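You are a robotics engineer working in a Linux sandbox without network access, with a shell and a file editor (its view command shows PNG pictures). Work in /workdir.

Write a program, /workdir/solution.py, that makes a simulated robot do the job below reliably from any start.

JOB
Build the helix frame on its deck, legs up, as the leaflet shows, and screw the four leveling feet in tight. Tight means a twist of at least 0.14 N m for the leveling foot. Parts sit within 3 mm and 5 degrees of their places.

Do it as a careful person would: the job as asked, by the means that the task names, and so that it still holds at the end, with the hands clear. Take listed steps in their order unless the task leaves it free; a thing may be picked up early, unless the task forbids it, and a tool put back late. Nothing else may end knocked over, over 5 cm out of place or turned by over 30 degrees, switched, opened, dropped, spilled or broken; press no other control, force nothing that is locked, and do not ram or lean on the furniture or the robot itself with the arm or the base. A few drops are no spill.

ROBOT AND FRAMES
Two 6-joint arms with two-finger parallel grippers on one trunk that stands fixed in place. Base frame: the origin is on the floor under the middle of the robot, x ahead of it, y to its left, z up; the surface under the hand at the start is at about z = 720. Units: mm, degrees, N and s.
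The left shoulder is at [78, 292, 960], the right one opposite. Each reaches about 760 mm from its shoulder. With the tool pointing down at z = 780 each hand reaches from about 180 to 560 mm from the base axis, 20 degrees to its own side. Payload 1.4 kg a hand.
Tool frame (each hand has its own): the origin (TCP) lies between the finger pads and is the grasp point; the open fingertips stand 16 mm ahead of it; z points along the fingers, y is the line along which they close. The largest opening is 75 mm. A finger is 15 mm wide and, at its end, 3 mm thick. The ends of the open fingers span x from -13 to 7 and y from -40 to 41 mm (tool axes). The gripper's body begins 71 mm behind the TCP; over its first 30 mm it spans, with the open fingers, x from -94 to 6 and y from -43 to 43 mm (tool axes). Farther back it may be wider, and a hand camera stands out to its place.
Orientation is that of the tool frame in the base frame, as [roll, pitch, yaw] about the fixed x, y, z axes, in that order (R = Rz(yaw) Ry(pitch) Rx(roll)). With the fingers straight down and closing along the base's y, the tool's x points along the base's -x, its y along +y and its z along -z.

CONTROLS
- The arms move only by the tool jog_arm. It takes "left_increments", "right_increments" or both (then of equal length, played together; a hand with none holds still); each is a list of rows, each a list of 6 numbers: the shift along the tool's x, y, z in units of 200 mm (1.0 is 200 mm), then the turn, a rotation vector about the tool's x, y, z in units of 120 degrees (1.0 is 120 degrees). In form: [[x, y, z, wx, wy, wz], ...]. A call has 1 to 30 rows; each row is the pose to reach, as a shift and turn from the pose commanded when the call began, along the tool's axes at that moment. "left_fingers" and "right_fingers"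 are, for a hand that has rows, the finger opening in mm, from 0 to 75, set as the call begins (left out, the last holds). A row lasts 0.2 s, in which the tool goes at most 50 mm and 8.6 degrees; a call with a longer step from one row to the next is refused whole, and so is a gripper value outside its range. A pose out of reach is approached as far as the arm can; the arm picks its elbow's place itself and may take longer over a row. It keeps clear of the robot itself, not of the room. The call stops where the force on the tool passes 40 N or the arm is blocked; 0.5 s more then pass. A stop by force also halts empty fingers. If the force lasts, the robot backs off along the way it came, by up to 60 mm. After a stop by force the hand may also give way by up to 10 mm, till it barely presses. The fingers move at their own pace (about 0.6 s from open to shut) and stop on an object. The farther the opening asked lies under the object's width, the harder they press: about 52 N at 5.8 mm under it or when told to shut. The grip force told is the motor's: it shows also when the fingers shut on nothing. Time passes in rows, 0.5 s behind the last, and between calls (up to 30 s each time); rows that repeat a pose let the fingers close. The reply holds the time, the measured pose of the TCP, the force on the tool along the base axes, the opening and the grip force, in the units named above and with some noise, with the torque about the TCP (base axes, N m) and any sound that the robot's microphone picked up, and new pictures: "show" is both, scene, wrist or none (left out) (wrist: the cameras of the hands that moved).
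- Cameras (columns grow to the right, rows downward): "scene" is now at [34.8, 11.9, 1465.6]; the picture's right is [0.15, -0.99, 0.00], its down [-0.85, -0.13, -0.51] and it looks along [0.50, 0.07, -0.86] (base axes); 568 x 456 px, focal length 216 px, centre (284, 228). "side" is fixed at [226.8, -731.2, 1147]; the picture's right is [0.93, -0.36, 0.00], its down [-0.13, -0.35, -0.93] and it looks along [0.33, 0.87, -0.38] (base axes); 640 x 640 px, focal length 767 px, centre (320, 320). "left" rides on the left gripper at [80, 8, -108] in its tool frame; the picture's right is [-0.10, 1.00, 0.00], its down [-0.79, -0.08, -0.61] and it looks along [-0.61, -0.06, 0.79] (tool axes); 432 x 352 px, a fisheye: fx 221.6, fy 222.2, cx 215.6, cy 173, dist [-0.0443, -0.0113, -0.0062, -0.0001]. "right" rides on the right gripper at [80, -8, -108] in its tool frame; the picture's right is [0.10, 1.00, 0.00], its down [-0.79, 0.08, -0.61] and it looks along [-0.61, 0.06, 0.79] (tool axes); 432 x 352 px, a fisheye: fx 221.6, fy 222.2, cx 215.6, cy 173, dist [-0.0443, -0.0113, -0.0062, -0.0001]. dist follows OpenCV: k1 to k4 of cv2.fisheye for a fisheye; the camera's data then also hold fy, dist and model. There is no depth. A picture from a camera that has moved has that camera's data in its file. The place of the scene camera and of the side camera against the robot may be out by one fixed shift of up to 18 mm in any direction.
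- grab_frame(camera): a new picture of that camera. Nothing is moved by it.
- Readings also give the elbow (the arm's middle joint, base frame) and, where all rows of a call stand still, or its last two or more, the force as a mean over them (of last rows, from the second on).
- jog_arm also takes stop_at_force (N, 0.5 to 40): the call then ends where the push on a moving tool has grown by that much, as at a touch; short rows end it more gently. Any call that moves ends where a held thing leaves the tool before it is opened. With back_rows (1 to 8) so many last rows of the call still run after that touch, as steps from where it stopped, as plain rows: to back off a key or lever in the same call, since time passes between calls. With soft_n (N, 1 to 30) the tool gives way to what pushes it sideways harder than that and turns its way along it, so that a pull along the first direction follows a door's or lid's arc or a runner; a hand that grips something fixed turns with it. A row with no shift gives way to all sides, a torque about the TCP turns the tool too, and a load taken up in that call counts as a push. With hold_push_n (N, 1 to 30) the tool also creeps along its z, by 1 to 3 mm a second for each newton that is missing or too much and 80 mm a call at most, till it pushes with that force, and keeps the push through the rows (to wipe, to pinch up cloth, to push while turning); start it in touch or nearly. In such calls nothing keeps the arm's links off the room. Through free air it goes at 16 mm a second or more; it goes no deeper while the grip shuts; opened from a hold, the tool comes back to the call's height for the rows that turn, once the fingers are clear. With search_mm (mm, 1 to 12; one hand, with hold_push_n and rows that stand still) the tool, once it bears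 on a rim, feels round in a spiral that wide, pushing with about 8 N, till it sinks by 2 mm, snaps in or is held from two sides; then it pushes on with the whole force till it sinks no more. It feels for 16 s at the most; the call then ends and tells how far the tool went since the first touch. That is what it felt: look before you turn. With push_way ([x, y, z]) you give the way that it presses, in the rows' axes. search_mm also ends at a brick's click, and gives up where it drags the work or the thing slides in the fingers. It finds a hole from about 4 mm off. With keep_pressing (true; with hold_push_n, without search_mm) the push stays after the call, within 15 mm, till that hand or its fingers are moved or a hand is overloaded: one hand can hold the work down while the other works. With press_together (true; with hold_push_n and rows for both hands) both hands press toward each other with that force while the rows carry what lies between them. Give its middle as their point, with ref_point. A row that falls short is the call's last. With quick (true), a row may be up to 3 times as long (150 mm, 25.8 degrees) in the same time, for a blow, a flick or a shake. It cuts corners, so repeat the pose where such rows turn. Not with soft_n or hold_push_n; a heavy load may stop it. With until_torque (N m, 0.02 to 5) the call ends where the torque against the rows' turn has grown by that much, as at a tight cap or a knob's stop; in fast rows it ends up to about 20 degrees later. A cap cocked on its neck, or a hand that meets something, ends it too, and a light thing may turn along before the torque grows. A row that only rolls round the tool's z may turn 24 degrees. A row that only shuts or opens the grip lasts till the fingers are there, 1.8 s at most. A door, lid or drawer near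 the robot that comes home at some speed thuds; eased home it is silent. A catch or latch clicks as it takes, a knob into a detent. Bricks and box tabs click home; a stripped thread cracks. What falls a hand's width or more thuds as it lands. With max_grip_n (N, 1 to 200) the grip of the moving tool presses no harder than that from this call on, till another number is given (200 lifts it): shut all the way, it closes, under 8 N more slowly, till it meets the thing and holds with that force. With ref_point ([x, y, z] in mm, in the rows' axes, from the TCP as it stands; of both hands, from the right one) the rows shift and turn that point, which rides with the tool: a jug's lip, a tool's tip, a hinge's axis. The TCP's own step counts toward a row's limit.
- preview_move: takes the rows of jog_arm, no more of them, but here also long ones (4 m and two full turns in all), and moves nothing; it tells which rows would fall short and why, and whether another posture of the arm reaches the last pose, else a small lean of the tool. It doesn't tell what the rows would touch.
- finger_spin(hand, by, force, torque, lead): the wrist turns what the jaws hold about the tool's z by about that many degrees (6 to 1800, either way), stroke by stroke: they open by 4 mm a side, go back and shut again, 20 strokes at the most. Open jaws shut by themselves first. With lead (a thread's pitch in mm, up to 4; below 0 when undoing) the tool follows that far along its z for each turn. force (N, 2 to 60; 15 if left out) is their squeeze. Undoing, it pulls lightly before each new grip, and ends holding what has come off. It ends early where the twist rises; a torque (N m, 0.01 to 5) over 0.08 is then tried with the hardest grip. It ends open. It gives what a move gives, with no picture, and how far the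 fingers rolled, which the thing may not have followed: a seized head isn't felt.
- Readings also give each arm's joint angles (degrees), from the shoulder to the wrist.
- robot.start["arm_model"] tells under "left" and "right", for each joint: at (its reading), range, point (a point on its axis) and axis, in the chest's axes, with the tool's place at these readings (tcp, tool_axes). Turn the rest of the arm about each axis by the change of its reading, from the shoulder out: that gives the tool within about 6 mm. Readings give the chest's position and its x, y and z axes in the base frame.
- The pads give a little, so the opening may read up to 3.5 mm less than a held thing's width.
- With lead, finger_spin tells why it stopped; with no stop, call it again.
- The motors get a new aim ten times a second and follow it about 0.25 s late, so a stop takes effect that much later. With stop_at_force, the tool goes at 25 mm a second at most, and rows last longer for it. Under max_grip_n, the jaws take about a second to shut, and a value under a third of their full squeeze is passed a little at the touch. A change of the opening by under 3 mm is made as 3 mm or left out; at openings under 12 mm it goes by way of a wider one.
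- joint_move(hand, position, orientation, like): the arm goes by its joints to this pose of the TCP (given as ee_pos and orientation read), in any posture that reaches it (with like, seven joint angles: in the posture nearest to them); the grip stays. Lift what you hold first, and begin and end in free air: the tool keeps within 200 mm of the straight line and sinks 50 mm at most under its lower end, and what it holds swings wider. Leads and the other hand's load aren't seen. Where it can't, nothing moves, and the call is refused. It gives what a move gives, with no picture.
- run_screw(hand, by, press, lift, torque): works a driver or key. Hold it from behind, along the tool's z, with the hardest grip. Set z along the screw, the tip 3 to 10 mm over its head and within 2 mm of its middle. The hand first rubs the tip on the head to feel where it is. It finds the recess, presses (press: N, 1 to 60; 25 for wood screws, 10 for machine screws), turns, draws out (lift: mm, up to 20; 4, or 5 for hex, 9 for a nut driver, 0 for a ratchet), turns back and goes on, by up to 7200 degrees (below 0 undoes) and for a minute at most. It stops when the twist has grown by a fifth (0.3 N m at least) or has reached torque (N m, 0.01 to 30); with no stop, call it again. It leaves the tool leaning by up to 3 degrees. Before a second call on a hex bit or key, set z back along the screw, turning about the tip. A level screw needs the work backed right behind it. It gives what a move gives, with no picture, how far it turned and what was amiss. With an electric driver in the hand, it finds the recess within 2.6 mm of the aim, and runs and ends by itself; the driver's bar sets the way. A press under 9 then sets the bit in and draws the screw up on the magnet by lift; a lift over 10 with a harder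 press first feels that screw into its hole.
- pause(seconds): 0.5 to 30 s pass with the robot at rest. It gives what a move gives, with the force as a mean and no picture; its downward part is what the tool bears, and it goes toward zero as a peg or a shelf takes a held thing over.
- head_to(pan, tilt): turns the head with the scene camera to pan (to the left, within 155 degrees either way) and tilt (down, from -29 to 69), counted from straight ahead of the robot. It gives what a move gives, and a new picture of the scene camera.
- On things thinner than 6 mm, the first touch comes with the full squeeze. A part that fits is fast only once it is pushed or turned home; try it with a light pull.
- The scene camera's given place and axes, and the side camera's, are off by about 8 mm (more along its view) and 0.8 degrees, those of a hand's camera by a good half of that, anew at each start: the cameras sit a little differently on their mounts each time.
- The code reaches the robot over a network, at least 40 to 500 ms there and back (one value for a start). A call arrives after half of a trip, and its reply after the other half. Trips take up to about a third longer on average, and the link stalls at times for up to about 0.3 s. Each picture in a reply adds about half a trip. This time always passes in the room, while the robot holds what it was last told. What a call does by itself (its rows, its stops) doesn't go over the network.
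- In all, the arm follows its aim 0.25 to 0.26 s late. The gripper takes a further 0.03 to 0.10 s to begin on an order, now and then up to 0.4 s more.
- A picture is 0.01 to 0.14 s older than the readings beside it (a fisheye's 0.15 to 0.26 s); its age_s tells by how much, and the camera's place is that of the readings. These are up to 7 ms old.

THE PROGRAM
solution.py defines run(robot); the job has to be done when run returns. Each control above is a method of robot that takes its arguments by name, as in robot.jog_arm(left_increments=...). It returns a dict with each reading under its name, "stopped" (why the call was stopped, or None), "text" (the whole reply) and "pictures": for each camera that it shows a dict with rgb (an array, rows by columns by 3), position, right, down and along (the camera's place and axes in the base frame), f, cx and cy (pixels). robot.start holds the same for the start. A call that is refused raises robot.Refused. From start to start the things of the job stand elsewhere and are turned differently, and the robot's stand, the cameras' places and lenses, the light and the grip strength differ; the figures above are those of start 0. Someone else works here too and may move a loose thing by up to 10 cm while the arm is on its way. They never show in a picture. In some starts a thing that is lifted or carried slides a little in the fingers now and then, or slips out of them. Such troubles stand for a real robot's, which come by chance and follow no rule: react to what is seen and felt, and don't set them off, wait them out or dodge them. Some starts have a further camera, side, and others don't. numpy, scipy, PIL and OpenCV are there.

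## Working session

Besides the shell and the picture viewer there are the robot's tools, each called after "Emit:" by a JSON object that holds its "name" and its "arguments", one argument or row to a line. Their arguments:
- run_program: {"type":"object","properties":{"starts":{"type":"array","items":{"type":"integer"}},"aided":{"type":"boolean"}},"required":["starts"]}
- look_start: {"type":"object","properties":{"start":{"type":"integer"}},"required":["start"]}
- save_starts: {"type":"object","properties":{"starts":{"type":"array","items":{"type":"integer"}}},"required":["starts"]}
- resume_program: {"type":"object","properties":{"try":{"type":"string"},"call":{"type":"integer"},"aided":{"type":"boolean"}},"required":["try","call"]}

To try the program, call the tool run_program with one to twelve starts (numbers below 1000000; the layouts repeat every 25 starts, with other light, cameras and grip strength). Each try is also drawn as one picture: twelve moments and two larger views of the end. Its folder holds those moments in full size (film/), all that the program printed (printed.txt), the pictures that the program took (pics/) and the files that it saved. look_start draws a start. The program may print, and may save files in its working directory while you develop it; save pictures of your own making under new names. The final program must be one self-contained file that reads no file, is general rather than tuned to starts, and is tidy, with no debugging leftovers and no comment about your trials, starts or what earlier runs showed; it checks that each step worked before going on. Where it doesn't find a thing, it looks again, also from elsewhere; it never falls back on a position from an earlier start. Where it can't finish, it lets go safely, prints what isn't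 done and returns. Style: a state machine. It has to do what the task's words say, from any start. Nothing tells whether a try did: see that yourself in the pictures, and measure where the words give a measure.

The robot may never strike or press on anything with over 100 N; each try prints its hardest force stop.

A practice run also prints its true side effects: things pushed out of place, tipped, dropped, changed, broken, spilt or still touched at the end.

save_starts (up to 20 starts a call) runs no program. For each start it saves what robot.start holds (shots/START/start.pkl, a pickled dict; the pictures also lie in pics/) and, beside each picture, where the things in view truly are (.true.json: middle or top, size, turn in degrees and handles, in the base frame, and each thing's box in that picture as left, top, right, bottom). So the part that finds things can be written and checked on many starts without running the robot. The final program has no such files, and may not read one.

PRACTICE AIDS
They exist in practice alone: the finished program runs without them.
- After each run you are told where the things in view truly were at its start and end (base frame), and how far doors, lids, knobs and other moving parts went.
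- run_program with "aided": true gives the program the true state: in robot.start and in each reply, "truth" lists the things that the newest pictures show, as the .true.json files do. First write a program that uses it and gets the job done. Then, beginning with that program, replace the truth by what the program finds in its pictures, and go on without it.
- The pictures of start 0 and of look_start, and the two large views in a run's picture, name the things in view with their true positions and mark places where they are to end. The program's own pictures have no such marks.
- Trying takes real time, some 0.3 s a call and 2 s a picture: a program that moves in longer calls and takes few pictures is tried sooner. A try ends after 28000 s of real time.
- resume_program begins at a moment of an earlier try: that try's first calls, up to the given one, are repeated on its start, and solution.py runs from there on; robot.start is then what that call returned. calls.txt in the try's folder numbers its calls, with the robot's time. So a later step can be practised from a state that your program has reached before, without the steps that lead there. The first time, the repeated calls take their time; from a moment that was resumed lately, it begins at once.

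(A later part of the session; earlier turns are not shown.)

```bash
cd /workdir/dev; cat src/50_world.py src/55_survey.py src/40_kin.py
```

```text
# ---------------------------------------------------------------- what is known about the scene

HANDS = ("left", "right")
BASES = ("deck", "joist rack", "leg rack")
SAG = np.array([0, 0.08, 0.05, 0.7, 0.3, 0.3])  # degrees that each joint yields per N m, unseen by its motor
TRUNK = (130, 840)  # front and top of the robot's own plate, from which the arms keep their distance
PLAY = np.array([0.9, 0.9, 0.9, 0.25, 0.25, 0.25])  # error of the tool's pose that is new at each place
DOUBTS = {
    **{(hand, key): sigma for hand in HANDS for key, sigma in (
        ("zero", [1.0, 1.2, 1.2, 2.4, 1.8, 1.8]), ("sag", [0, 0.08, 0.15, 0.3, 0.3, 0.3]), ("base", [10, 6, 4]),
        ("mount", [4, 4, 4.5, 0.3, 0.3, 0.3]), ("play", PLAY))},
    "scene": [8, 8, 8, 0.6, 0.6, 0.6],
    **{base: [0, 0, 0] for base in BASES},
}


def other(hand):
    return HANDS[hand == "left"]


class Item:
    """A shape with its pose in a parent frame: the deck, a rack or a hand."""

    def __init__(self, kind, shape, parent, pose, lost=False):
        self.kind, self.shape, self.parent, self.pose = kind, shape, parent, pose
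        self.seat = self.target = None  # the seat on the deck that it stands in, and the one that it is meant for
        self.like = np.eye(4)  # which of its like turns it has in the seat
        self.width = 0.0  # the opening at which the fingers took it
        self.turned = 0.0  # how far it has been screwed in
        self.shunned = 0.0  # for each grasp, how much speaks against trying it again
        self.failures = collections.Counter()  # how often, in this grasp, it failed to be seated or handed over
        self.searches = 0  # how often it has been searched for since it got lost
        self.sure, self.done, self.lost = True, False, lost


class World:
    """A Kalman filter over the arms' errors, the cameras' mounts and the places of deck and racks."""

    def __init__(self, start):
        ends = np.cumsum([len(sigma) for sigma in DOUBTS.values()])
        self.slots = {key: slice(end - len(sigma), end) for (key, sigma), end in zip(DOUBTS.items(), ends)}
        self.mean = np.zeros(ends[-1])
        self.cov = np.diag(np.concatenate(list(DOUBTS.values())) ** 2)
        self.chains = {hand: Chain(start["arm_model"][hand], np.array(start["chest position"])) for hand in HANDS}
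        self.angles, self.openings, self.items, self.stops = {}, {}, [], 0
        self.read(start)
        self.mounts = {hand: inv(self.chains[hand].pose(self.angles[hand])) @ View(start["pictures"][hand]).given
                       for hand in HANDS}
        self.scene_camera = View(start["pictures"]["scene"]).given

    def read(self, reply):
        self.stops += bool(reply.get("stopped"))
        for hand in HANDS:
            angles = self.chains[hand].sharpen(np.array(reply[hand + "_joint angles"])[JOINTS],
                                               rigid(from_euler(reply[hand + "_orientation"]), reply[hand + "_ee_pos"]))
            kept = math.exp(-norm(angles - self.angles.get(hand, angles)) / 15)
            at = self.slots[hand, "play"]
            self.mean[at] *= kept
            self.cov[at] *= kept
            self.cov[:, at] *= kept
            self.cov[at, at] += np.diag(PLAY ** 2 * (1.03 - kept ** 2))
            self.angles[hand], self.openings[hand] = angles, reply[hand + "_opening"]

    def place(self, base, pose, sigma=(10, 10, 2)):
        at = self.slots[base]
        self.mean[at] = pose[0, 3], pose[1, 3], yaw_of(pose)
        self.cov[at] = self.cov[:, at] = 0
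        self.loosen(base, sigma)

    def loosen(self, base, sigma):
        self.cov[self.slots[base], self.slots[base]] += np.diag(np.square(sigma, dtype=float))

    def _bent(self, hand, angles, state):
        sag = (SAG + state[self.slots[hand, "sag"]]) * self.chains[hand].weight(angles)
        return state[self.slots[hand, "zero"]] + sag

    def _offset(self, hand, state):
        return state[self.slots[hand, "play"]] + np.r_[state[self.slots[hand, "base"]], 0, 0, 0]

    def tool(self, hand, angles=None, state=None):
        """The true pose of the tool at these readings."""
        angles = self.angles[hand] if angles is None else angles
        state = self.mean if state is None else state
        return nudge(self.chains[hand].pose(angles + self._bent(hand, angles, state)), self._offset(hand, state))

    def joints(self, hand):
        return self.chains[hand].links(self.angles[hand])[1] + self.mean[self.slots[hand, "base"]]

    def held(self, hand):
        return next((item for item in self.items if item.parent == hand), None)

    def parts(self, name):
        return [item for item in self.items if item.kind == name]

    def free_seats(self, name):
        parts = self.parts(name)
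        return [seat for seat in range(len(parts)) if not any(part.done and part.seat == seat for part in parts)]

    def _solved(self, hand, poses):
        offset, poses = self._offset(hand, self.mean), np.array(poses)
        poses[..., :3, :3] = rot(-offset[3:]) @ poses[..., :3, :3]
        poses[..., :3, 3] -= offset[:3]
        return self.chains[hand].solve(poses)

    def readings(self, hand, pose):
        """The joint readings at which the tool truly has this pose."""
        angles = self._solved(hand, pose)[0]
        return angles - self._bent(hand, angles, self.mean)

    def room(self, hand, poses):
        """How easily the arm reaches each of these poses (below 0: not at all)."""
        angles, spare = self._solved(hand, poses)
        angles = angles - self.mean[self.slots[hand, "zero"]]
        hull = carry_all(np.asarray(poses), HAND_CORNERS)[..., ::2] - self.mean[self.slots[hand, "base"]][::2]
        off_trunk = np.linalg.norm(np.maximum(hull - TRUNK, 0), axis=-1).min(-1)
        chain = self.chains[hand]
        return np.min([chain.room(angles, spare), angles[..., 2] - chain.crook - 12, off_trunk - 44], 0)

    def spare(self, hand, poses):
        """The length of arm that is left to stretch at each of these poses."""
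        return self._solved(hand, poses)[1]

    def balls(self, hand, poses):
        """Middles and radii of balls that cover the forearm, the hand and what it holds, at each of these tool poses."""
        held = self.held(hand)
        extra = carry(held.pose, held.shape.skin[::4]) if held else np.zeros((0, 3))
        bones = self.chains[hand].bones(self._solved(hand, poses)[0]) + self.mean[self.slots[hand, "base"]]
        middles = np.concatenate([LIMB_BALLS @ bones, carry_all(poses, np.vstack([HAND_BALLS[:, :3], extra]))], -2)
        return middles, np.r_[[LIMB_RADIUS] * len(LIMB_BALLS), HAND_BALLS[:, 3], [10] * len(extra)]

    def gaps(self, hand, poses, rivals):
        """The gap between each ball of this arm and each of the other, whose tool is at rivals."""
        (own, radii), (others, other_radii) = self.balls(hand, poses), self.balls(other(hand), rivals)
        return np.linalg.norm(own[..., None, :] - others[..., None, :, :], axis=-1) - radii[:, None] - other_radii

    def frame(self, name, state=None):
        state = self.mean if state is None else state
        if name in HANDS:
            return self.tool(name, state=state)
        if name in BASES:
            x, y, yaw = state[self.slots[name]]
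            return planar(x, y, TABLE, yaw)
        if name == "scene camera":
            return nudge(self.scene_camera, state[self.slots["scene"]])
        if name == "table":
            return shift(z=TABLE)
        hand = name.split()[0]
        return self.tool(hand, state=state) @ nudge(self.mounts[hand], state[self.slots[hand, "mount"]])

    def pose(self, item):
        return self.frame(item.parent) @ item.pose

    def attach(self, item, parent):
        item.pose, item.parent = inv(self.frame(parent)) @ self.pose(item), parent

    def view(self, reply, camera):
        view = View(reply["pictures"][camera])
        view.camera = camera
        if camera == "scene":
            self.scene_camera = view.given
        view.pose = self.frame(camera + " camera")
        for hand in HANDS:
            if hand == camera:
                mask_hand(view, self.tool(hand), self.openings[hand])
            else:
                mask_arm(view, self.joints(hand), self.tool(hand), self.openings[hand])
        return view

    def _sensitivity(self, names):
        """How the named frames shift and turn with the state."""
        blocks = []
        for name in names:
            block, pose, owner = np.zeros((6, len(self.mean))), self.frame(name), name.replace(" camera", "")
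            for key, at in self.slots.items():
                if owner in (key, key[0]):
                    for i in range(at.start, at.stop):
                        state = self.mean.copy()
                        state[i] += 0.01
                        block[:, i] = gap(pose, self.frame(name, state)) / 0.01
            blocks.append(block)
        return np.vstack(blocks)

    def _cast(self, view, free):
        """The items that matter in a view, each with the shape to trace and the weight of its edges."""
        cast = []
        for item in self.items:
            points = carry(self.pose(item), item.shape.skin)
            if item in free or not item.lost and view.clear(view.pixels(points), view.inside).any():
                near = view.camera == "scene" or np.linalg.norm(points - view.pose[:3, 3], axis=1).min() < 330
                weight = 1.0 if item in free or item.parent == "deck" else 0.5 * near * (item.parent in BASES)
                shape = item.shape if item.parent in BASES else item.shape.whole
                cast.append((item, shape, weight * (len(shape.points) > 0)))
        if view.camera in HANDS and not self.held(view.camera) and self.openings[view.camera] > 15:
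            cast += [(Item("finger", finger, view.camera, shift(y=side * self.openings[view.camera] / 2)), finger, 0.3)
                     for side, finger in FINGERS.items()]
        return cast

    def measure(self, views, free=None, wide=False):
        """Fits all that the views show. free maps items to how far their own poses may be off.

        Returns the fit, with the share and the amount of each item's edges that were found.
        """
        free = free or {}
        casts = [self._cast(view, free) for view in views]
        names = sorted({view.camera + " camera" for view in views} | {role[0].parent for cast in casts for role in cast})
        poses = [self.frame(name) for name in names]
        link = self._sensitivity(names)
        variance, modes = np.linalg.eigh(link @ self.cov @ link.T)
        modes, variance = modes[:, variance > 1e-5], variance[variance > 1e-5]
        count, root = len(variance), modes * np.sqrt(variance)

        def own_pose(item, x):
            if item not in free:
                return item.pose
            at = count + 6 * list(free).index(item)
            return item.pose @ twist(x[at:at + 6] * np.asarray(free[item]))

        def layout(x):
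            frames = dict(zip(names, map(nudge, poses, (root @ x[:count]).reshape(-1, 6))))
            eyes = [inv(frames[view.camera + " camera"]) for view in views]
            return [[(shape, eye @ frames[item.parent] @ own_pose(item, x), weight) for item, shape, weight in cast]
                    for eye, cast in zip(eyes, casts)]

        fit = Fit(views, layout, np.ones(count + 6 * len(free)))
        if wide or fit.refine().support(view=0)[0] < 0.72:
            fit.x[:] = 0
            fit.search(1.3, 30 if wide else 16)
        share, amount = fit.support(view=0)
        fit.sound = share > 0.55 and amount > 60
        fit.share, fit.amount = {}, {}
        for item in self.items:
            traces = [t for v, t in fit.traces if casts[v][t.index][0] is item]
            fit.amount[item] = sum((t.trust * t.good).sum() for t in traces)
            fit.share[item] = fit.amount[item] / (sum(t.trust.sum() for t in traces) + 1e-6)
        fit.gain = self.cov @ link.T @ modes / np.sqrt(variance)
        fit.poses = {item: own_pose(item, fit.x) for item in free if fit.share[item] > 0.4}
        return fit

    def accept(self, fit):
        """Takes a fit into the estimate if it is sound."""
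        if fit.sound:
            count = fit.gain.shape[1]
            self.mean += fit.gain @ fit.x[:count]
            self.cov += fit.gain @ (np.linalg.inv(fit.normal)[:count, :count] - np.eye(count)) @ fit.gain.T
            for item, pose in fit.poses.items():
                item.pose = pose
            for view in fit.views:
                view.pose = self.frame(view.camera + " camera")
            for base in BASES:
                self.loosen(base, (0.3, 0.3, 0.06))
        return fit
# ---------------------------------------------------------------- finding things in the scene picture

CELL = 4.0
GRID = np.stack(np.meshgrid(np.arange(120, 900, CELL), np.arange(-720, 720, CELL), indexing="ij"), -1)
OUTLINES = {"deck": (330, 270), "joist rack": (340, 250), "leg rack": (280, 200)}


def top_view(view, z):
    """The picture as from straight above the level z, with grey things made grey."""
    pixels = view.pixels(np.dstack([GRID, np.full(GRID.shape[:2], z)]))
    image = view.sample(pixels) + 1.0
    middle = image[(abs(GRID[..., 0] - 620) < 270) & (abs(GRID[..., 1]) < 420)]
    middle = middle[middle.sum(1) > 0.6 * np.median(middle.sum(1))]
    warmth = middle[:, 0] / middle[:, 2]
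    return image / np.median(middle[warmth < np.percentile(warmth, 45)], axis=0), view.clear(pixels)


def woodiness(image):
    return np.clip(((image[..., 0] - image[..., 2]) / image.sum(2) - 0.05) / 0.07, 0, 1).astype(np.float32)


def rectangles(wood, size, count):
    """The poses at which a rectangle of this size best covers wood and little of what is round it."""
    offsets = np.stack(np.meshgrid(*[np.arange(-58, 59) * CELL] * 2, indexing="ij"), -1)
    yaws, scores = np.arange(-90, 90, 5), []
    for yaw in yaws:
        outside = (abs(offsets @ rot((0, 0, yaw))[:2, :2]) - np.array(size) / 2).max(2)
        inner, ring = outside < 0, (outside >= 0) & (outside < 14)
        kernel = (inner / inner.sum() - 0.7 * ring / ring.sum()).astype(np.float32)
        scores.append(cv2.filter2D(wood, -1, kernel, borderType=cv2.BORDER_CONSTANT))
    scores, found = np.array(scores), []
    for _ in range(count):
        k, i, j = np.unravel_index(scores.argmax(), scores.shape)
        found.append(planar(*GRID[i, j], TABLE, yaws[k]))
        scores[np.ix_(abs(wrap(yaws - yaws[k], 180)) < 25, abs(GRID[:, 0, 0] - GRID[i, j, 0]) < 35,
                      abs(GRID[0, :, 1] - GRID[i, j, 1]) < 35)] = -1
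    return found


def locate(view, base, items):
    """The pose of the deck or a rack that carries these items, and how well it fits."""
    image, _ = top_view(view, TABLE + 12)
    eye, best = inv(view.pose), (0.0, None)
    for guess in rectangles(woodiness(image), OUTLINES[base], 9):
        for start in (guess, guess @ turn(z=180))[:1 if base == "deck" else 2]:
            def place(x):
                return start @ planar(x[0], x[1], x[2], x[3])

            def layout(x):
                return [[(item.shape, eye @ place(x) @ item.pose, 1.0) for item in items]]

            fit = Fit([view], layout, [14, 14, 4, 3]).search(reach=14, seeds=2, draws=600)
            share, amount = fit.support()
            inner = [t.good.mean() for _, t in fit.traces if len(t.good) > 20]
            score = min(share, np.mean(inner or [0])) * min(1.0, amount / 60)
            if score > best[0]:
                best = score, place(fit.x)
    return best[1], best[0]


def table_edge(view, deck):
    """How far ahead of the robot the table begins, in front of the deck."""
    image, clear = top_view(view, TABLE)
    corners = carry(deck, [(x, y, 0) for x in (-165, 165) for y in (-135, 135)])
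    near = int((corners[:, 0].min() - 14 - GRID[0, 0, 0]) / CELL)
    columns = abs(GRID[0, :, 1] - deck[1, 3]) < 110
    strip = np.median(image[near::-1, columns], axis=1)
    level = np.median(strip[:3], axis=0)
    other = (abs(np.log(strip / level)).max(1) > 0.3) | ~clear[near::-1, columns].any(1)
    return GRID[near, 0, 0] - CELL * (other.argmax() if other.any() else near) + CELL / 2
# ---------------------------------------------------------------- arm kinematics

JOINTS = [0, 1, 3, 4, 5, 6]  # of the seven readings, those that belong to real joints


class Chain:
    """Kinematics of one arm: a turning base, three hinges in one plane and a two-axis wrist."""

    def __init__(self, model, chest):
        self.at = np.array(model["at"])[JOINTS]
        self.axes = np.array([unit(model["axis"][i]) for i in JOINTS])
        self.points = np.array(model["point"])[JOINTS] + chest
        self.limits = np.array(model["range"])[JOINTS]
        self.home = rigid(square_up(np.array(model["tool_axes"]).T), np.array(model["tcp"]) + chest)
        self.sign = round(self.axes[0, 2])
        tool, points, _ = self.links([0, 0, 90, 0, 90, 0])
        self.base = np.array([*points[0, :2], points[1, 2]])
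        self.shoulder = points[1, 0] - points[0, 0]
        self.upper = points[2, 2] - points[1, 2]
        fore = points[3] - points[2]
        self.fore, self.crook = norm(fore), math.degrees(math.atan2(fore[2], fore[0]))
        self.wrist = points[4, 0] - points[3, 0]
        self.straight = np.array([0, 0, self.crook, 90 - self.crook, 90, 0])
        self.centre = carry(inv(tool), [points[4, 0], points[3, 1], points[3, 2]])

    def links(self, angles):
        """The tool's pose, and a point and the axis of each joint."""
        pose, points, axes = np.eye(4), [], []
        for point, axis, angle in zip(self.points, self.axes, np.asarray(angles) - self.at):
            points.append(carry(pose, point))
            axes.append(pose[:3, :3] @ axis)
            matrix = rot(axis * angle)
            pose = pose @ rigid(matrix, point - matrix @ point)
        return pose @ self.home, np.array(points), np.array(axes)

    def pose(self, angles):
        return self.links(angles)[0]

    def jacobian(self, angles):
        tool, points, axes = self.links(angles)
        return np.vstack([np.radians(np.cross(axes, tool[:3, 3] - points)).T, axes.T])

    def sharpen(self, angles, pose):
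        """The coarsely rounded joint readings, refined by the tool's pose as read."""
        jacobian = self.jacobian(angles)
        return angles + np.linalg.solve(jacobian.T @ jacobian + np.eye(6), jacobian.T @ gap(self.pose(angles), pose))

    def weight(self, angles):
        """Roughly the torque, in N m, that the arm's own weight puts on each joint."""
        tool, points, axes = self.links(angles)
        centres = np.array([points[0], (points[1] + points[2]) / 2, (points[2] + points[3]) / 2,
                            (points[3] + points[4]) / 2, points[5], carry(tool, (-44, 0, -85))])
        mass = np.triu(np.tile([0, 1.5, 1.0, 0.45, 0.4, 0.6], (6, 1)))
        lever = mass @ centres - mass.sum(1)[:, None] * points
        return 9.81e-3 * (lever[:, 0] * axes[:, 1] - lever[:, 1] * axes[:, 0])

    def solve(self, poses):
        """Joint angles for tool poses, and the length of arm that is left to stretch."""
        x, y, z = np.moveaxis(poses[..., :3, :3] @ self.centre + poses[..., :3, 3] - self.base, -1, 0)
        swing = np.arctan2(y, x)
        c, s = np.cos(swing)[..., None], np.sin(swing)[..., None]
        ahead, aside = c * poses[..., 0, :3] + s * poses[..., 1, :3], c * poses[..., 1, :3] - s * poses[..., 0, :3]
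        dip = np.arctan2(-poses[..., 2, 2], ahead[..., 2])
        side = np.arcsin(np.clip(aside[..., 2], -1, 1))
        roll = np.arctan2(aside[..., 0], aside[..., 1])
        out = np.hypot(x, y) - self.shoulder - self.wrist * np.cos(dip)
        up = z + self.wrist * np.sin(dip)
        stretch = np.hypot(out, up)
        cosine = (stretch ** 2 - self.upper ** 2 - self.fore ** 2) / (2 * self.upper * self.fore)
        bend = np.arccos(np.clip(cosine, -1, 1))
        lean = np.arctan2(out, up) - np.arctan2(self.fore * np.sin(bend), self.upper + self.fore * np.cos(bend))
        angles = np.stack([self.sign * swing, lean, bend, dip - lean - bend, -self.sign * side, self.sign * roll], -1)
        return np.degrees(angles) + self.straight, self.upper + self.fore - stretch

    def bones(self, angles):
        """Where the elbow, the next hinge and the wrist are in each of these postures."""
        angles = np.radians(angles - self.straight)
        swing, slopes = angles[..., :1, None], (angles[..., 1:4].cumsum(-1) + (0, 0, math.pi / 2))[..., None]
        ahead = np.cos(swing) * EX + self.sign * np.sin(swing) * EY
        steps = (np.sin(slopes) * ahead + np.cos(slopes) * EZ) * [[self.upper], [self.fore], [self.wrist]]
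        return self.base + self.shoulder * ahead + steps.cumsum(-2)

    def room(self, angles, spare):
        """How far, roughly in degrees, a posture is from limits and awkward ones (below 0: out of reach)."""
        ends = np.minimum(angles - self.limits[:, 0], self.limits[:, 1] - angles).min(-1)
        return np.minimum(np.minimum(ends, spare / 2), 72 - abs(angles[..., 4] - 90))
```

```bash
cd /workdir/dev; cat spy.py mock.py rec.py rp.py
```

```text
# dev only: logging wrappers
import sys as _sys, traceback as _tb
_J=[None]
def _n(): return getattr(_J[0].robot,'n',0)
def _f(a): return '['+' '.join(f'{v:.1f}' for v in np.ravel(a))+']'
_NAMES={'long joist':'long joist','cross joist':'cross joist','leg':'frame leg','foot':'leveling foot'}
_MID={'long joist':-23.5,'cross joist':-20,'leg':-50,'foot':-6}
_TR={}
def _truth(part):
    """error of the estimate against the truth, relative to the deck"""
    tr=_TR.get('last');dk=_TR.get('deck')
    if not tr or not dk or part.kind not in _NAMES: return ''
    W=_J[0].world;D=planar(*dk['centre'][:2],720,dk['yaw']);E=W.frame('deck')
    if abs(wrap(yaw_of(D)-yaw_of(E)))>90: D=D@turn(z=180)
    P=D@inv(E)@W.pose(part);c=carry(P,(0,0,_MID[part.kind]))
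    ts=[t for t in tr if t['name']==_NAMES[part.kind]]
    if not ts: return 'T none'
    t=min(ts,key=lambda t:norm(c-t['centre']))
    return f"T est-true {_f(c-t['centre'])} z{t['centre'][2]:.0f} tilt {t['tilt']}/{np.degrees(np.arccos(np.clip(P[2,2],-1,1))):.0f}"
class Recorder2(Recorder):
    def __getattr__(self,name):
        c=Recorder.__getattr__(self,name)
        def call(**k):
            r=c(**k)
            if r.get('truth') and r.get('pictures'):
                _TR['last']=r['truth']
                for t in r['truth']:
                    if t['name']=='frame deck': _TR['deck']=t
            for p in (r.get('pictures') or {}).values(): p['call']=self.n
            if 'clock' in r: _TR['clock']=r['clock']
            extra=[l for l in r.get('text','').split('\n') if l and not l.startswith(('left','right','clock','chest','head'))]
            if name!='grab_frame' and (extra or r.get('stopped')): log(self.n,'  !',name,r.get('stopped'),str(extra)[:300])
            return r
        return call
def _wrap_state(name):
    o=getattr(Job,name)
    def f(self):
        r=self.route;log(_n(),f"== {name} t={_TR.get('clock',0):.0f}",'' if r is None or name in('choose','survey') else f'{r.part.kind} {r.hand} seat {r.seat} stop {r.stop} passed {r.passed} score {r.score:.1f} grasp {_f(KINDS[r.part.kind].grasps[r.grasp][:3,2:].T)}' if name=='take' else '')
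        return o(self)
    f.__name__=name;setattr(Job,name,f)
for _s in STATES_LOGGED if 'STATES_LOGGED' in globals() else 'survey turn_head find_feet draw_deck choose take hand_over bring seat let_go screw tighten look_again put_back recover give_up finish search set_down inspect'.split():
    if hasattr(Job,_s): _wrap_state(_s)
_oo=World.measure;_oa=World.accept
_OBS=None if globals().get('OFFLINE') else open('obs.stream','wb')
_ov=World.view
def _view(self,reply,camera):
    v=_ov(self,reply,camera);v.call=reply['pictures'][camera].get('call',0);return v
World.view=_view
def _measure(self,views,free=None,wide=False):
    if _OBS:
        _pk.dump(dict(n=_n(),mean=self.mean,cov=self.cov.astype(np.float32),angles=self.angles,openings=self.openings,wide=wide,items=[(i.kind,i.parent,i.pose,i.seat,i.lost) for i in self.items],
            views=[(v.camera,v.call) for v in views],free={self.items.index(i):s for i,s in (free or {}).items()},scene=self.scene_camera),_OBS);_OBS.flush()
    f=_oo(self,views,free,wide);f.free=free;f.wide=wide;f.prev=_TR.get('prev');_TR['prev']=(_n(),[round(f.amount[i]) for i in free or {}]);return f
def _accept(self,f):
    views,free=f.views,f.free
    h=views[0].camera;b=inv(self.frame('deck'))@self.frame(h+' camera');old={i:i.pose for i in free or {}}
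    _oa(self,f)
    log(_n(),'look',h[0],'+'*(len(views)-1),'W'*f.wide,'ok' if f.sound else 'UNSOUND','%.2f/%d'%f.support(view=0),'inn',_f(gap(b,inv(self.frame('deck'))@self.frame(h+' camera'))),
        *[f'| {i.kind} {f.share[i]:.2f}/{f.amount[i]:.0f} d{_f(gap(np.eye(4),inv(old[i])@i.pose))} {_truth(i)}' for i in free or {}],*([f'vs {_TR["prev"][1]}' if not f.wide else f'vs {f.prev[1]}'] if free and _TR['prev'][0]==_n() and (f.prev or [0])[0]==_n() or free and not f.wide and _TR['prev'][1]!=[round(f.amount[i]) for i in free] else []))
    return f
World.measure=_measure;World.accept=_accept
_om=Job.move_foot
def _move_foot(self,foot,pose):
    b=self.world.pose(foot);_om(self,foot,pose);log(_n(),'  foot moved',_f(gap(b,self.world.pose(foot))),_truth(foot))
Job.move_foot=_move_foot
_of=fit_foot
def fit_foot(*a):
    p,s=_of(*a);log('    fit_foot',len(a[0]),'%.2f'%s,'' if p is None else _f(p[:3,2:].T));return p,s
_omi=Job.misfit;_LM=[None]
def _misfit(self,part,seat):
    m=_omi(self,part,seat)
    if _LM[0]!=(_n(),_f(m)):
        _LM[0]=(_n(),_f(m));log(_n(),'  misfit',_f(m),'F',_f(self.arms[part.parent].reply[part.parent+'_contact_force']) if part.parent in HANDS else '')
    return m
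Job.misfit=_misfit
_oc=Job.clasp
def _clasp(self,hand,part,grasp):
    e=gap(self.world.pose(part)@KINDS[part.kind].grasps[grasp],self.arms[hand].tool);ok=_oc(self,hand,part,grasp);log(_n(),'  clasp',ok,self.arms[hand].opening,'err',_f(e));return ok
Job.clasp=_clasp
_ot=Arm.torque;_LT=[None]
def _torque(self,point):
    t=_ot(self,point)
    if _LT[0]!=_n(): _LT[0]=_n();log(_n(),'  torque %.2f'%t,int(_J[0].route.part.turned),'lag6 %.1f'%(self.aim-self.angles)[5],'F',_f(self.reply[self.hand+'_contact_force']),self.opening)
    return t
Arm.torque=_torque
_ost=Planner.stroke
def _stroke(self,foot):
    r=_ost(self,foot);log('  stroke',r[0],r[1],r[2][:1],r[2][-1:]);return r
Planner.stroke=_stroke
_op=Planner.pull
def _pull(self):
    r=_op(self);log('  pull',self.edge,_f(self.world.frame('deck')[:2,3]),'%.1f'%yaw_of(self.world.frame('deck')),_f(r));return r
Planner.pull=_pull
_print=print
def print(*a):
    log(_n(),'PRINT',*a);s=' '.join(map(str,a))
    if s.startswith(('not done','the frame')): _print(s[:90],_TR.get('said',0))
    elif not s.endswith('in place'): _TR['said']=_TR.get('said',0)+1
_ol=locate
def locate(view,base,items):
    r=_ol(view,base,items);log('  locate',base,'%.2f'%r[1]);return r
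_oi=Job.__init__
def _init(self,robot): _J[0]=self;_oi(self,robot)
Job.__init__=_init
def run(robot):
    try: Job(Recorder2(robot) if not globals().get('OFFLINE') else robot).run()
    except Exception as e:
        if globals().get('OFFLINE'): raise
        log(_tb.format_exc());_print('CRASH',repr(e)[:150])
"""kinematic mock: perfect arms and perfect sight; checks row limits and collisions.  python3 mock.py LAYOUTS"""
from devlib import *
import devlib,time,types,traceback,t15
G=devlib.__dict__
class Mock:
    class Refused(Exception): pass
    def __init__(s,n):
        s.start=pickle.load(open(f'/workdir/shots/{n}/start.pkl','rb'));s.layout=n
        s.ch={h:Chain(s.start['arm_model'][h],np.array(s.start['chest position'])) for h in HANDS}
        s.q={h:np.array(s.start[h+'_joint angles'])[JOINTS] for h in HANDS};s.op={h:75. for h in HANDS}
        s.P={h:s.ch[h].pose(s.q[h]) for h in HANDS};s.t=0;s.n=0;s.turned=0;s.tq=0;s.state='';s.hits={};s.pics=0
    def reply(s,show=None):
        r={'stopped':None,'text':'','clock':s.t,'pictures':{}};s.n+=1;s.t+=.8
        for h in HANDS:
            P=s.P[h];r.update({h+'_ee_pos':P[:3,3],h+'_orientation':to_euler(P[:3,:3]),h+'_joint angles':np.insert(s.q[h],2,0),h+'_opening':s.op[h],h+'_torque':[0,0,s.tq],h+'_contact_force':np.zeros(3),h+'_grasp_force':0})
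        return r
    def check(s,h,qs):
        W=s.job.world
        if not s.job.planner.fences: return
        part=s.job.route.part if s.job.route else None
        R=s.job.planner.relief([part])
        for q in qs:
            T=W.tool(h,q);pts=carry(T,hand_points(s.op[h]));a=R.above(pts,-2).min()
            if a<-1 and s.state!='draw_deck' and (s.caller=='travel' or s.state not in('seat','let_go') and a<-4): s.hits[s.state+' hand']=min(s.hits.get(s.state+' hand',0),round(a))
            held=W.held(h)
            if held and s.caller=='travel':
                a=R.above(carry(T@held.pose,held.shape.skin),-2).min()
                if a<3: s.hits[s.state+' part']=min(s.hits.get(s.state+' part',9),round(a))
            o=other(h);d=cKDTree(carry(W.tool(o,s.q[o]),hand_points(s.op[o]))).query(pts)[0].min()
            if d<15 and s.caller=='travel': s.hits[s.state+' arms']=min(s.hits.get(s.state+' arms',99),round(d))
    def joint_move(s,hand,position,orientation,like):
        s.q[hand]=np.array(like)[JOINTS];s.P[hand]=s.ch[hand].pose(s.q[hand]);s.t+=1;return s.reply()
    def grab_frame(s,camera): s.pics+=1;return s.reply()
    def head_to(s,**k): return s.reply()
    def pause(s,seconds): s.t+=seconds;return s.reply()
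    def jog_arm(s,quick=False,show=None,**k):
        f=sys._getframe(2);s.caller=f.f_code.co_name;s.pics+=bool(show)
        for h in HANDS:
            rows=k.get(h+'_increments')
            if rows is None: continue
            assert 1<=len(rows)<=30
            P0=s.P[h];last=P0;qs=[]
            if h+'_fingers' in k:
                o=k[h+'_fingers'];assert 0<=o<=75,o
                if o==0:
                    part=s.job.route.part if s.job.route else None
                    if s.state=='draw_deck': o=9
                    else:
                        kind=KINDS[part.kind];T=inv(s.job.world.pose(part))@s.job.world.tool(h)
                        o=(kind.widths[np.linalg.norm(kind.grasps-T,axis=(1,2)).argmin()] or 28)-1
                s.op[h]=o
            for r in rows:
                P=P0@rigid(rot(np.array(r[3:])*120),np.array(r[:3])*200);g=gap(last,P);m=3 if quick else 1
                assert norm(g[:3])<=50*m and norm(g[3:])<=8.6*m,g
                if s.state=='screw' and s.op[h]<35: s.turned-=g[5]
                last=P;q,sp=s.ch[h].solve(P);qs.append(q);s.t+=.2
                if sp<0 or (q<s.ch[h].limits[:,0]).any() or (q>s.ch[h].limits[:,1]).any(): s.hits[s.state+' limit']=s.hits.get(s.state+' limit',0)+1
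            s.check(h,qs[::2]);s.q[h]=qs[-1];s.P[h]=last
            s.tq=.6 if s.state=='screw' and s.turned>1440 and s.op[h]<35 else 0
        return s.reply()
def patch():
    def view(self,reply,camera): return types.SimpleNamespace(camera=camera,pose=self.frame(camera+' camera'))
    def measure(self,views,free=None,wide=False):
        return types.SimpleNamespace(sound=True,views=views,share=collections.defaultdict(lambda:1.),amount=collections.defaultdict(lambda:300.))
    World.view=view;World.measure=measure;World.accept=lambda s,f:f
    def locate(view,base,items,*a):
        W=M[0].job.world
        if M[0].n>20: return W.frame(base),1.
        return dict(zip(BASES,t15.truth_frames(M[0].layout)))[base],1.
    G['locate']=locate;G['table_edge']=lambda v,d:t15.EDGE[M[0].layout]
    def feet():
        W=M[0].job.world;F=M[0].job.parts('foot')
        if F: M[0].feet=[W.pose(f) for f in F if f.seat is None and f.parent not in HANDS] or M[0].feet
        else: M[0].feet=getattr(M[0],'feet',None) or t15.true_feet(M[0].layout)
        return M[0].feet
    G['dark_spots']=lambda v,r,c:[p[:3,3] for p in feet()]
    def lying(v,r,c,sp):
        P=min(feet(),key=lambda p:norm(p[:3,3]-c)).copy();t=np.degrees(np.arccos(P[2,2].clip(-1,1)))
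        if 100<t<115:
            P=aligned(P,unit(unit(P[:3,2]*(1,1,0))-.07*EZ));P[:3,3]=resting(r)(P[None,:3,3],P[None,:3,2])[0][0]
        return P,1.
    G['fit_lying_foot']=lying
    G['fit_foot']=lambda v,c,a,*r:(aligned(shift(*c),a),1.)
    for name in 'survey find_feet draw_deck choose take hand_over bring seat let_go screw finish set_down inspect search'.split():
        if hasattr(Job,name):
            def wrapit(o,name):
                def f(self):
                    M[0].state=name;M[0].turned=0
                    if name=='take': r=self.route;M[0].txt+=f" {r.part.kind[0] if r.part.kind!='leg' else 'g'}{r.hand[0].upper()}{'t' if r.rest is not None else 'p' if r.passed else 'r' if r.stop!=r.seat else ''}{r.score:.0f}"
                    return o(self)
                return f
            setattr(Job,name,wrapit(getattr(Job,name),name))
M=[None]
if __name__=='__main__':
    patch()
    for n in map(int,sys.argv[1:]):
        m=M[0]=Mock(n);m.txt='';said=[];G['print']=lambda *a:said.append(' '.join(map(str,a)))
        t=time.process_time();m.job=Job(m)
        try: m.job.run()
        except Exception: said.append(traceback.format_exc()[-900:])
        sys.stdout.write(f"{n} t={m.t:.0f} calls={m.n} pics={m.pics} cpu={time.process_time()-t:.0f}{m.txt} {m.hits} {[x for x in said if not x.endswith(('in place','anew')) and not x.startswith(BASES) and 'is built' not in x][:4]}\n");sys.stdout.flush()
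import pickle as _pk, time as _tm
class Recorder:
    """dev only: logs every call and reply"""
    def __init__(self, robot):
        self._r=robot; self.start=robot.start; self.Refused=robot.Refused; self.f=open('rec.pkl','wb'); self.n=0
        _pk.dump(('start',{},self.slim(robot.start)),self.f); self.f.flush()
    def slim(self,r):
        r=dict(r)
        if r.get('pictures'):
            r['pictures']={c:dict(p,rgb=cv2.imencode('.png',np.ascontiguousarray(p['rgb']))[1]) for c,p in r['pictures'].items()}
        return r
    def __getattr__(self,name):
        def call(**k):
            r=getattr(self._r,name)(**k); self.n+=1
            _pk.dump((name,k,self.slim(r)),self.f); self.f.flush(); return r
        return call
_LOG=open('log.txt','a') if not globals().get('OFFLINE') else None
def log(*a):
    np.set_printoptions(precision=2,suppress=True,linewidth=200)
    _LOG.write(" ".join(map(str,a))+"\n");_LOG.flush()
"""replays a run with its own solution.py and stores the state before every observe in RUN/obs.pkl;
   load(run) gives (R, obs); state(R,o) rebuilds a World of the present source for one of them."""
from devlib import *
import copy
class Done(Exception): pass
class Fake:
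    class Refused(Exception): pass
    def __init__(s,R): s.R=R;s.start=R[0][2];s.n=0
    def __getattr__(s,name):
        def call(**k):
            s.n+=1
            if s.n>=len(s.R) or s.R[s.n][0]!=name: raise Done(f'{s.n} {name}')
            return dict(s.R[s.n][2])
        return call
def rundir(run): return run if os.path.isdir(str(run)) else glob.glob(f'/workdir/runs/{run}')[0]
def make(run):
    d=rundir(run);R=records(d);g={'OFFLINE':True,'__name__':'sol'};exec(compile(open(d+'/solution.py').read(),'sol','exec'),g)
    g['log']=lambda *a:None;g['_print']=lambda *a:None;robot=Fake(R);obs=[];W=g['World'];oo=W.observe;ov=W.view
    def view(self,reply,camera):
        v=ov(self,reply,camera);v.call=next(i for i in range(robot.n,-1,-1) if camera in (R[i][2].get('pictures') or {}) and R[i][2]['pictures'][camera] is reply['pictures'][camera]);return v
    def observe(self,views,free=None,wide=False):
        obs.append(dict(n=robot.n,mean=self.mean.copy(),cov=self.cov.copy(),angles=dict(self.angles),openings=dict(self.openings),wide=wide,
            items=[(i.kind,i.parent,i.pose.copy(),i.seat,i.lost) for i in self.items],views=[(v.camera,v.call) for v in views],
            free={self.items.index(i):s for i,s in (free or {}).items()},scene=self.scene_camera))
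        return oo(self,views,free,wide)
    W.observe=observe;W.view=view
    try: g['run'](robot)
    except Done as e: print('replay ended',e)
    pickle.dump(obs,open(d+'/obs.pkl','wb'))
def load(run):
    d=rundir(run)
    if os.path.exists(d+'/obs.stream'):
        O=[];f=open(d+'/obs.stream','rb')
        while True:
            try: O.append(pickle.load(f));O[-1]['cov']=O[-1]['cov'].astype(float)
            except Exception: return records(d),O
    if not os.path.exists(d+'/obs.pkl'): make(run)
    return records(d),pickle.load(open(d+'/obs.pkl','rb'))
def state(R,o):
    W=World(R[0][2]);W.mean,W.cov,W.angles,W.openings,W.scene_camera=o['mean'].copy(),o['cov'].copy(),dict(o['angles']),dict(o['openings']),o['scene']
    for k,p,pose,seat,lost in o['items']:
        sh=DECK if k=='deck' else {'joist rack':JOIST_RACK,'leg rack':LEG_RACK}[p] if k=='rack' else KINDS[k].shape
        it=Item(k,sh,p,pose.copy());it.seat,it.lost=seat,lost;W.items.append(it)
    return W,[W.view(R[c][2],cam) for cam,c in o['views']],{W.items[i]:s for i,s in o['free'].items()}
def redo(R,o):
    W,V,F=state(R,o);old=W.accept(W.measure(V,F,o['wide']));return W,old,F
load=functools.lru_cache(None)(load)
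def show(pairs,sc=2,cols=3,crop=None):
    ims=[]
    for run,n in [(r,n) for r,ns in pairs for n in ns]:
        R,O=load(run)
        o=next(o for o in O if o['n']==n);W,V,F=state(R,o)
        keep={i:i.pose for i in F};fit=W.measure(V,F,o['wide'])
        for i,p in keep.items(): i.pose=p
        im=overlay(fit,0,sc)
        if crop and F:
            i=list(F)[0];c=(V[0].pixels(carry(W.pose(i),(0,0,-25 if i.kind=='leg' else 0)))*sc).astype(int);im=cv2.getRectSubPix(im,(crop,crop),(float(c[0]),float(c[1])))
        cv2.putText(im,str(n),(5,20),0,.7,(0,255,255),2);ims.append(im)
    sheet(ims,cols)
if __name__=='__main__':
    for r in sys.argv[1:]: make(r)
```

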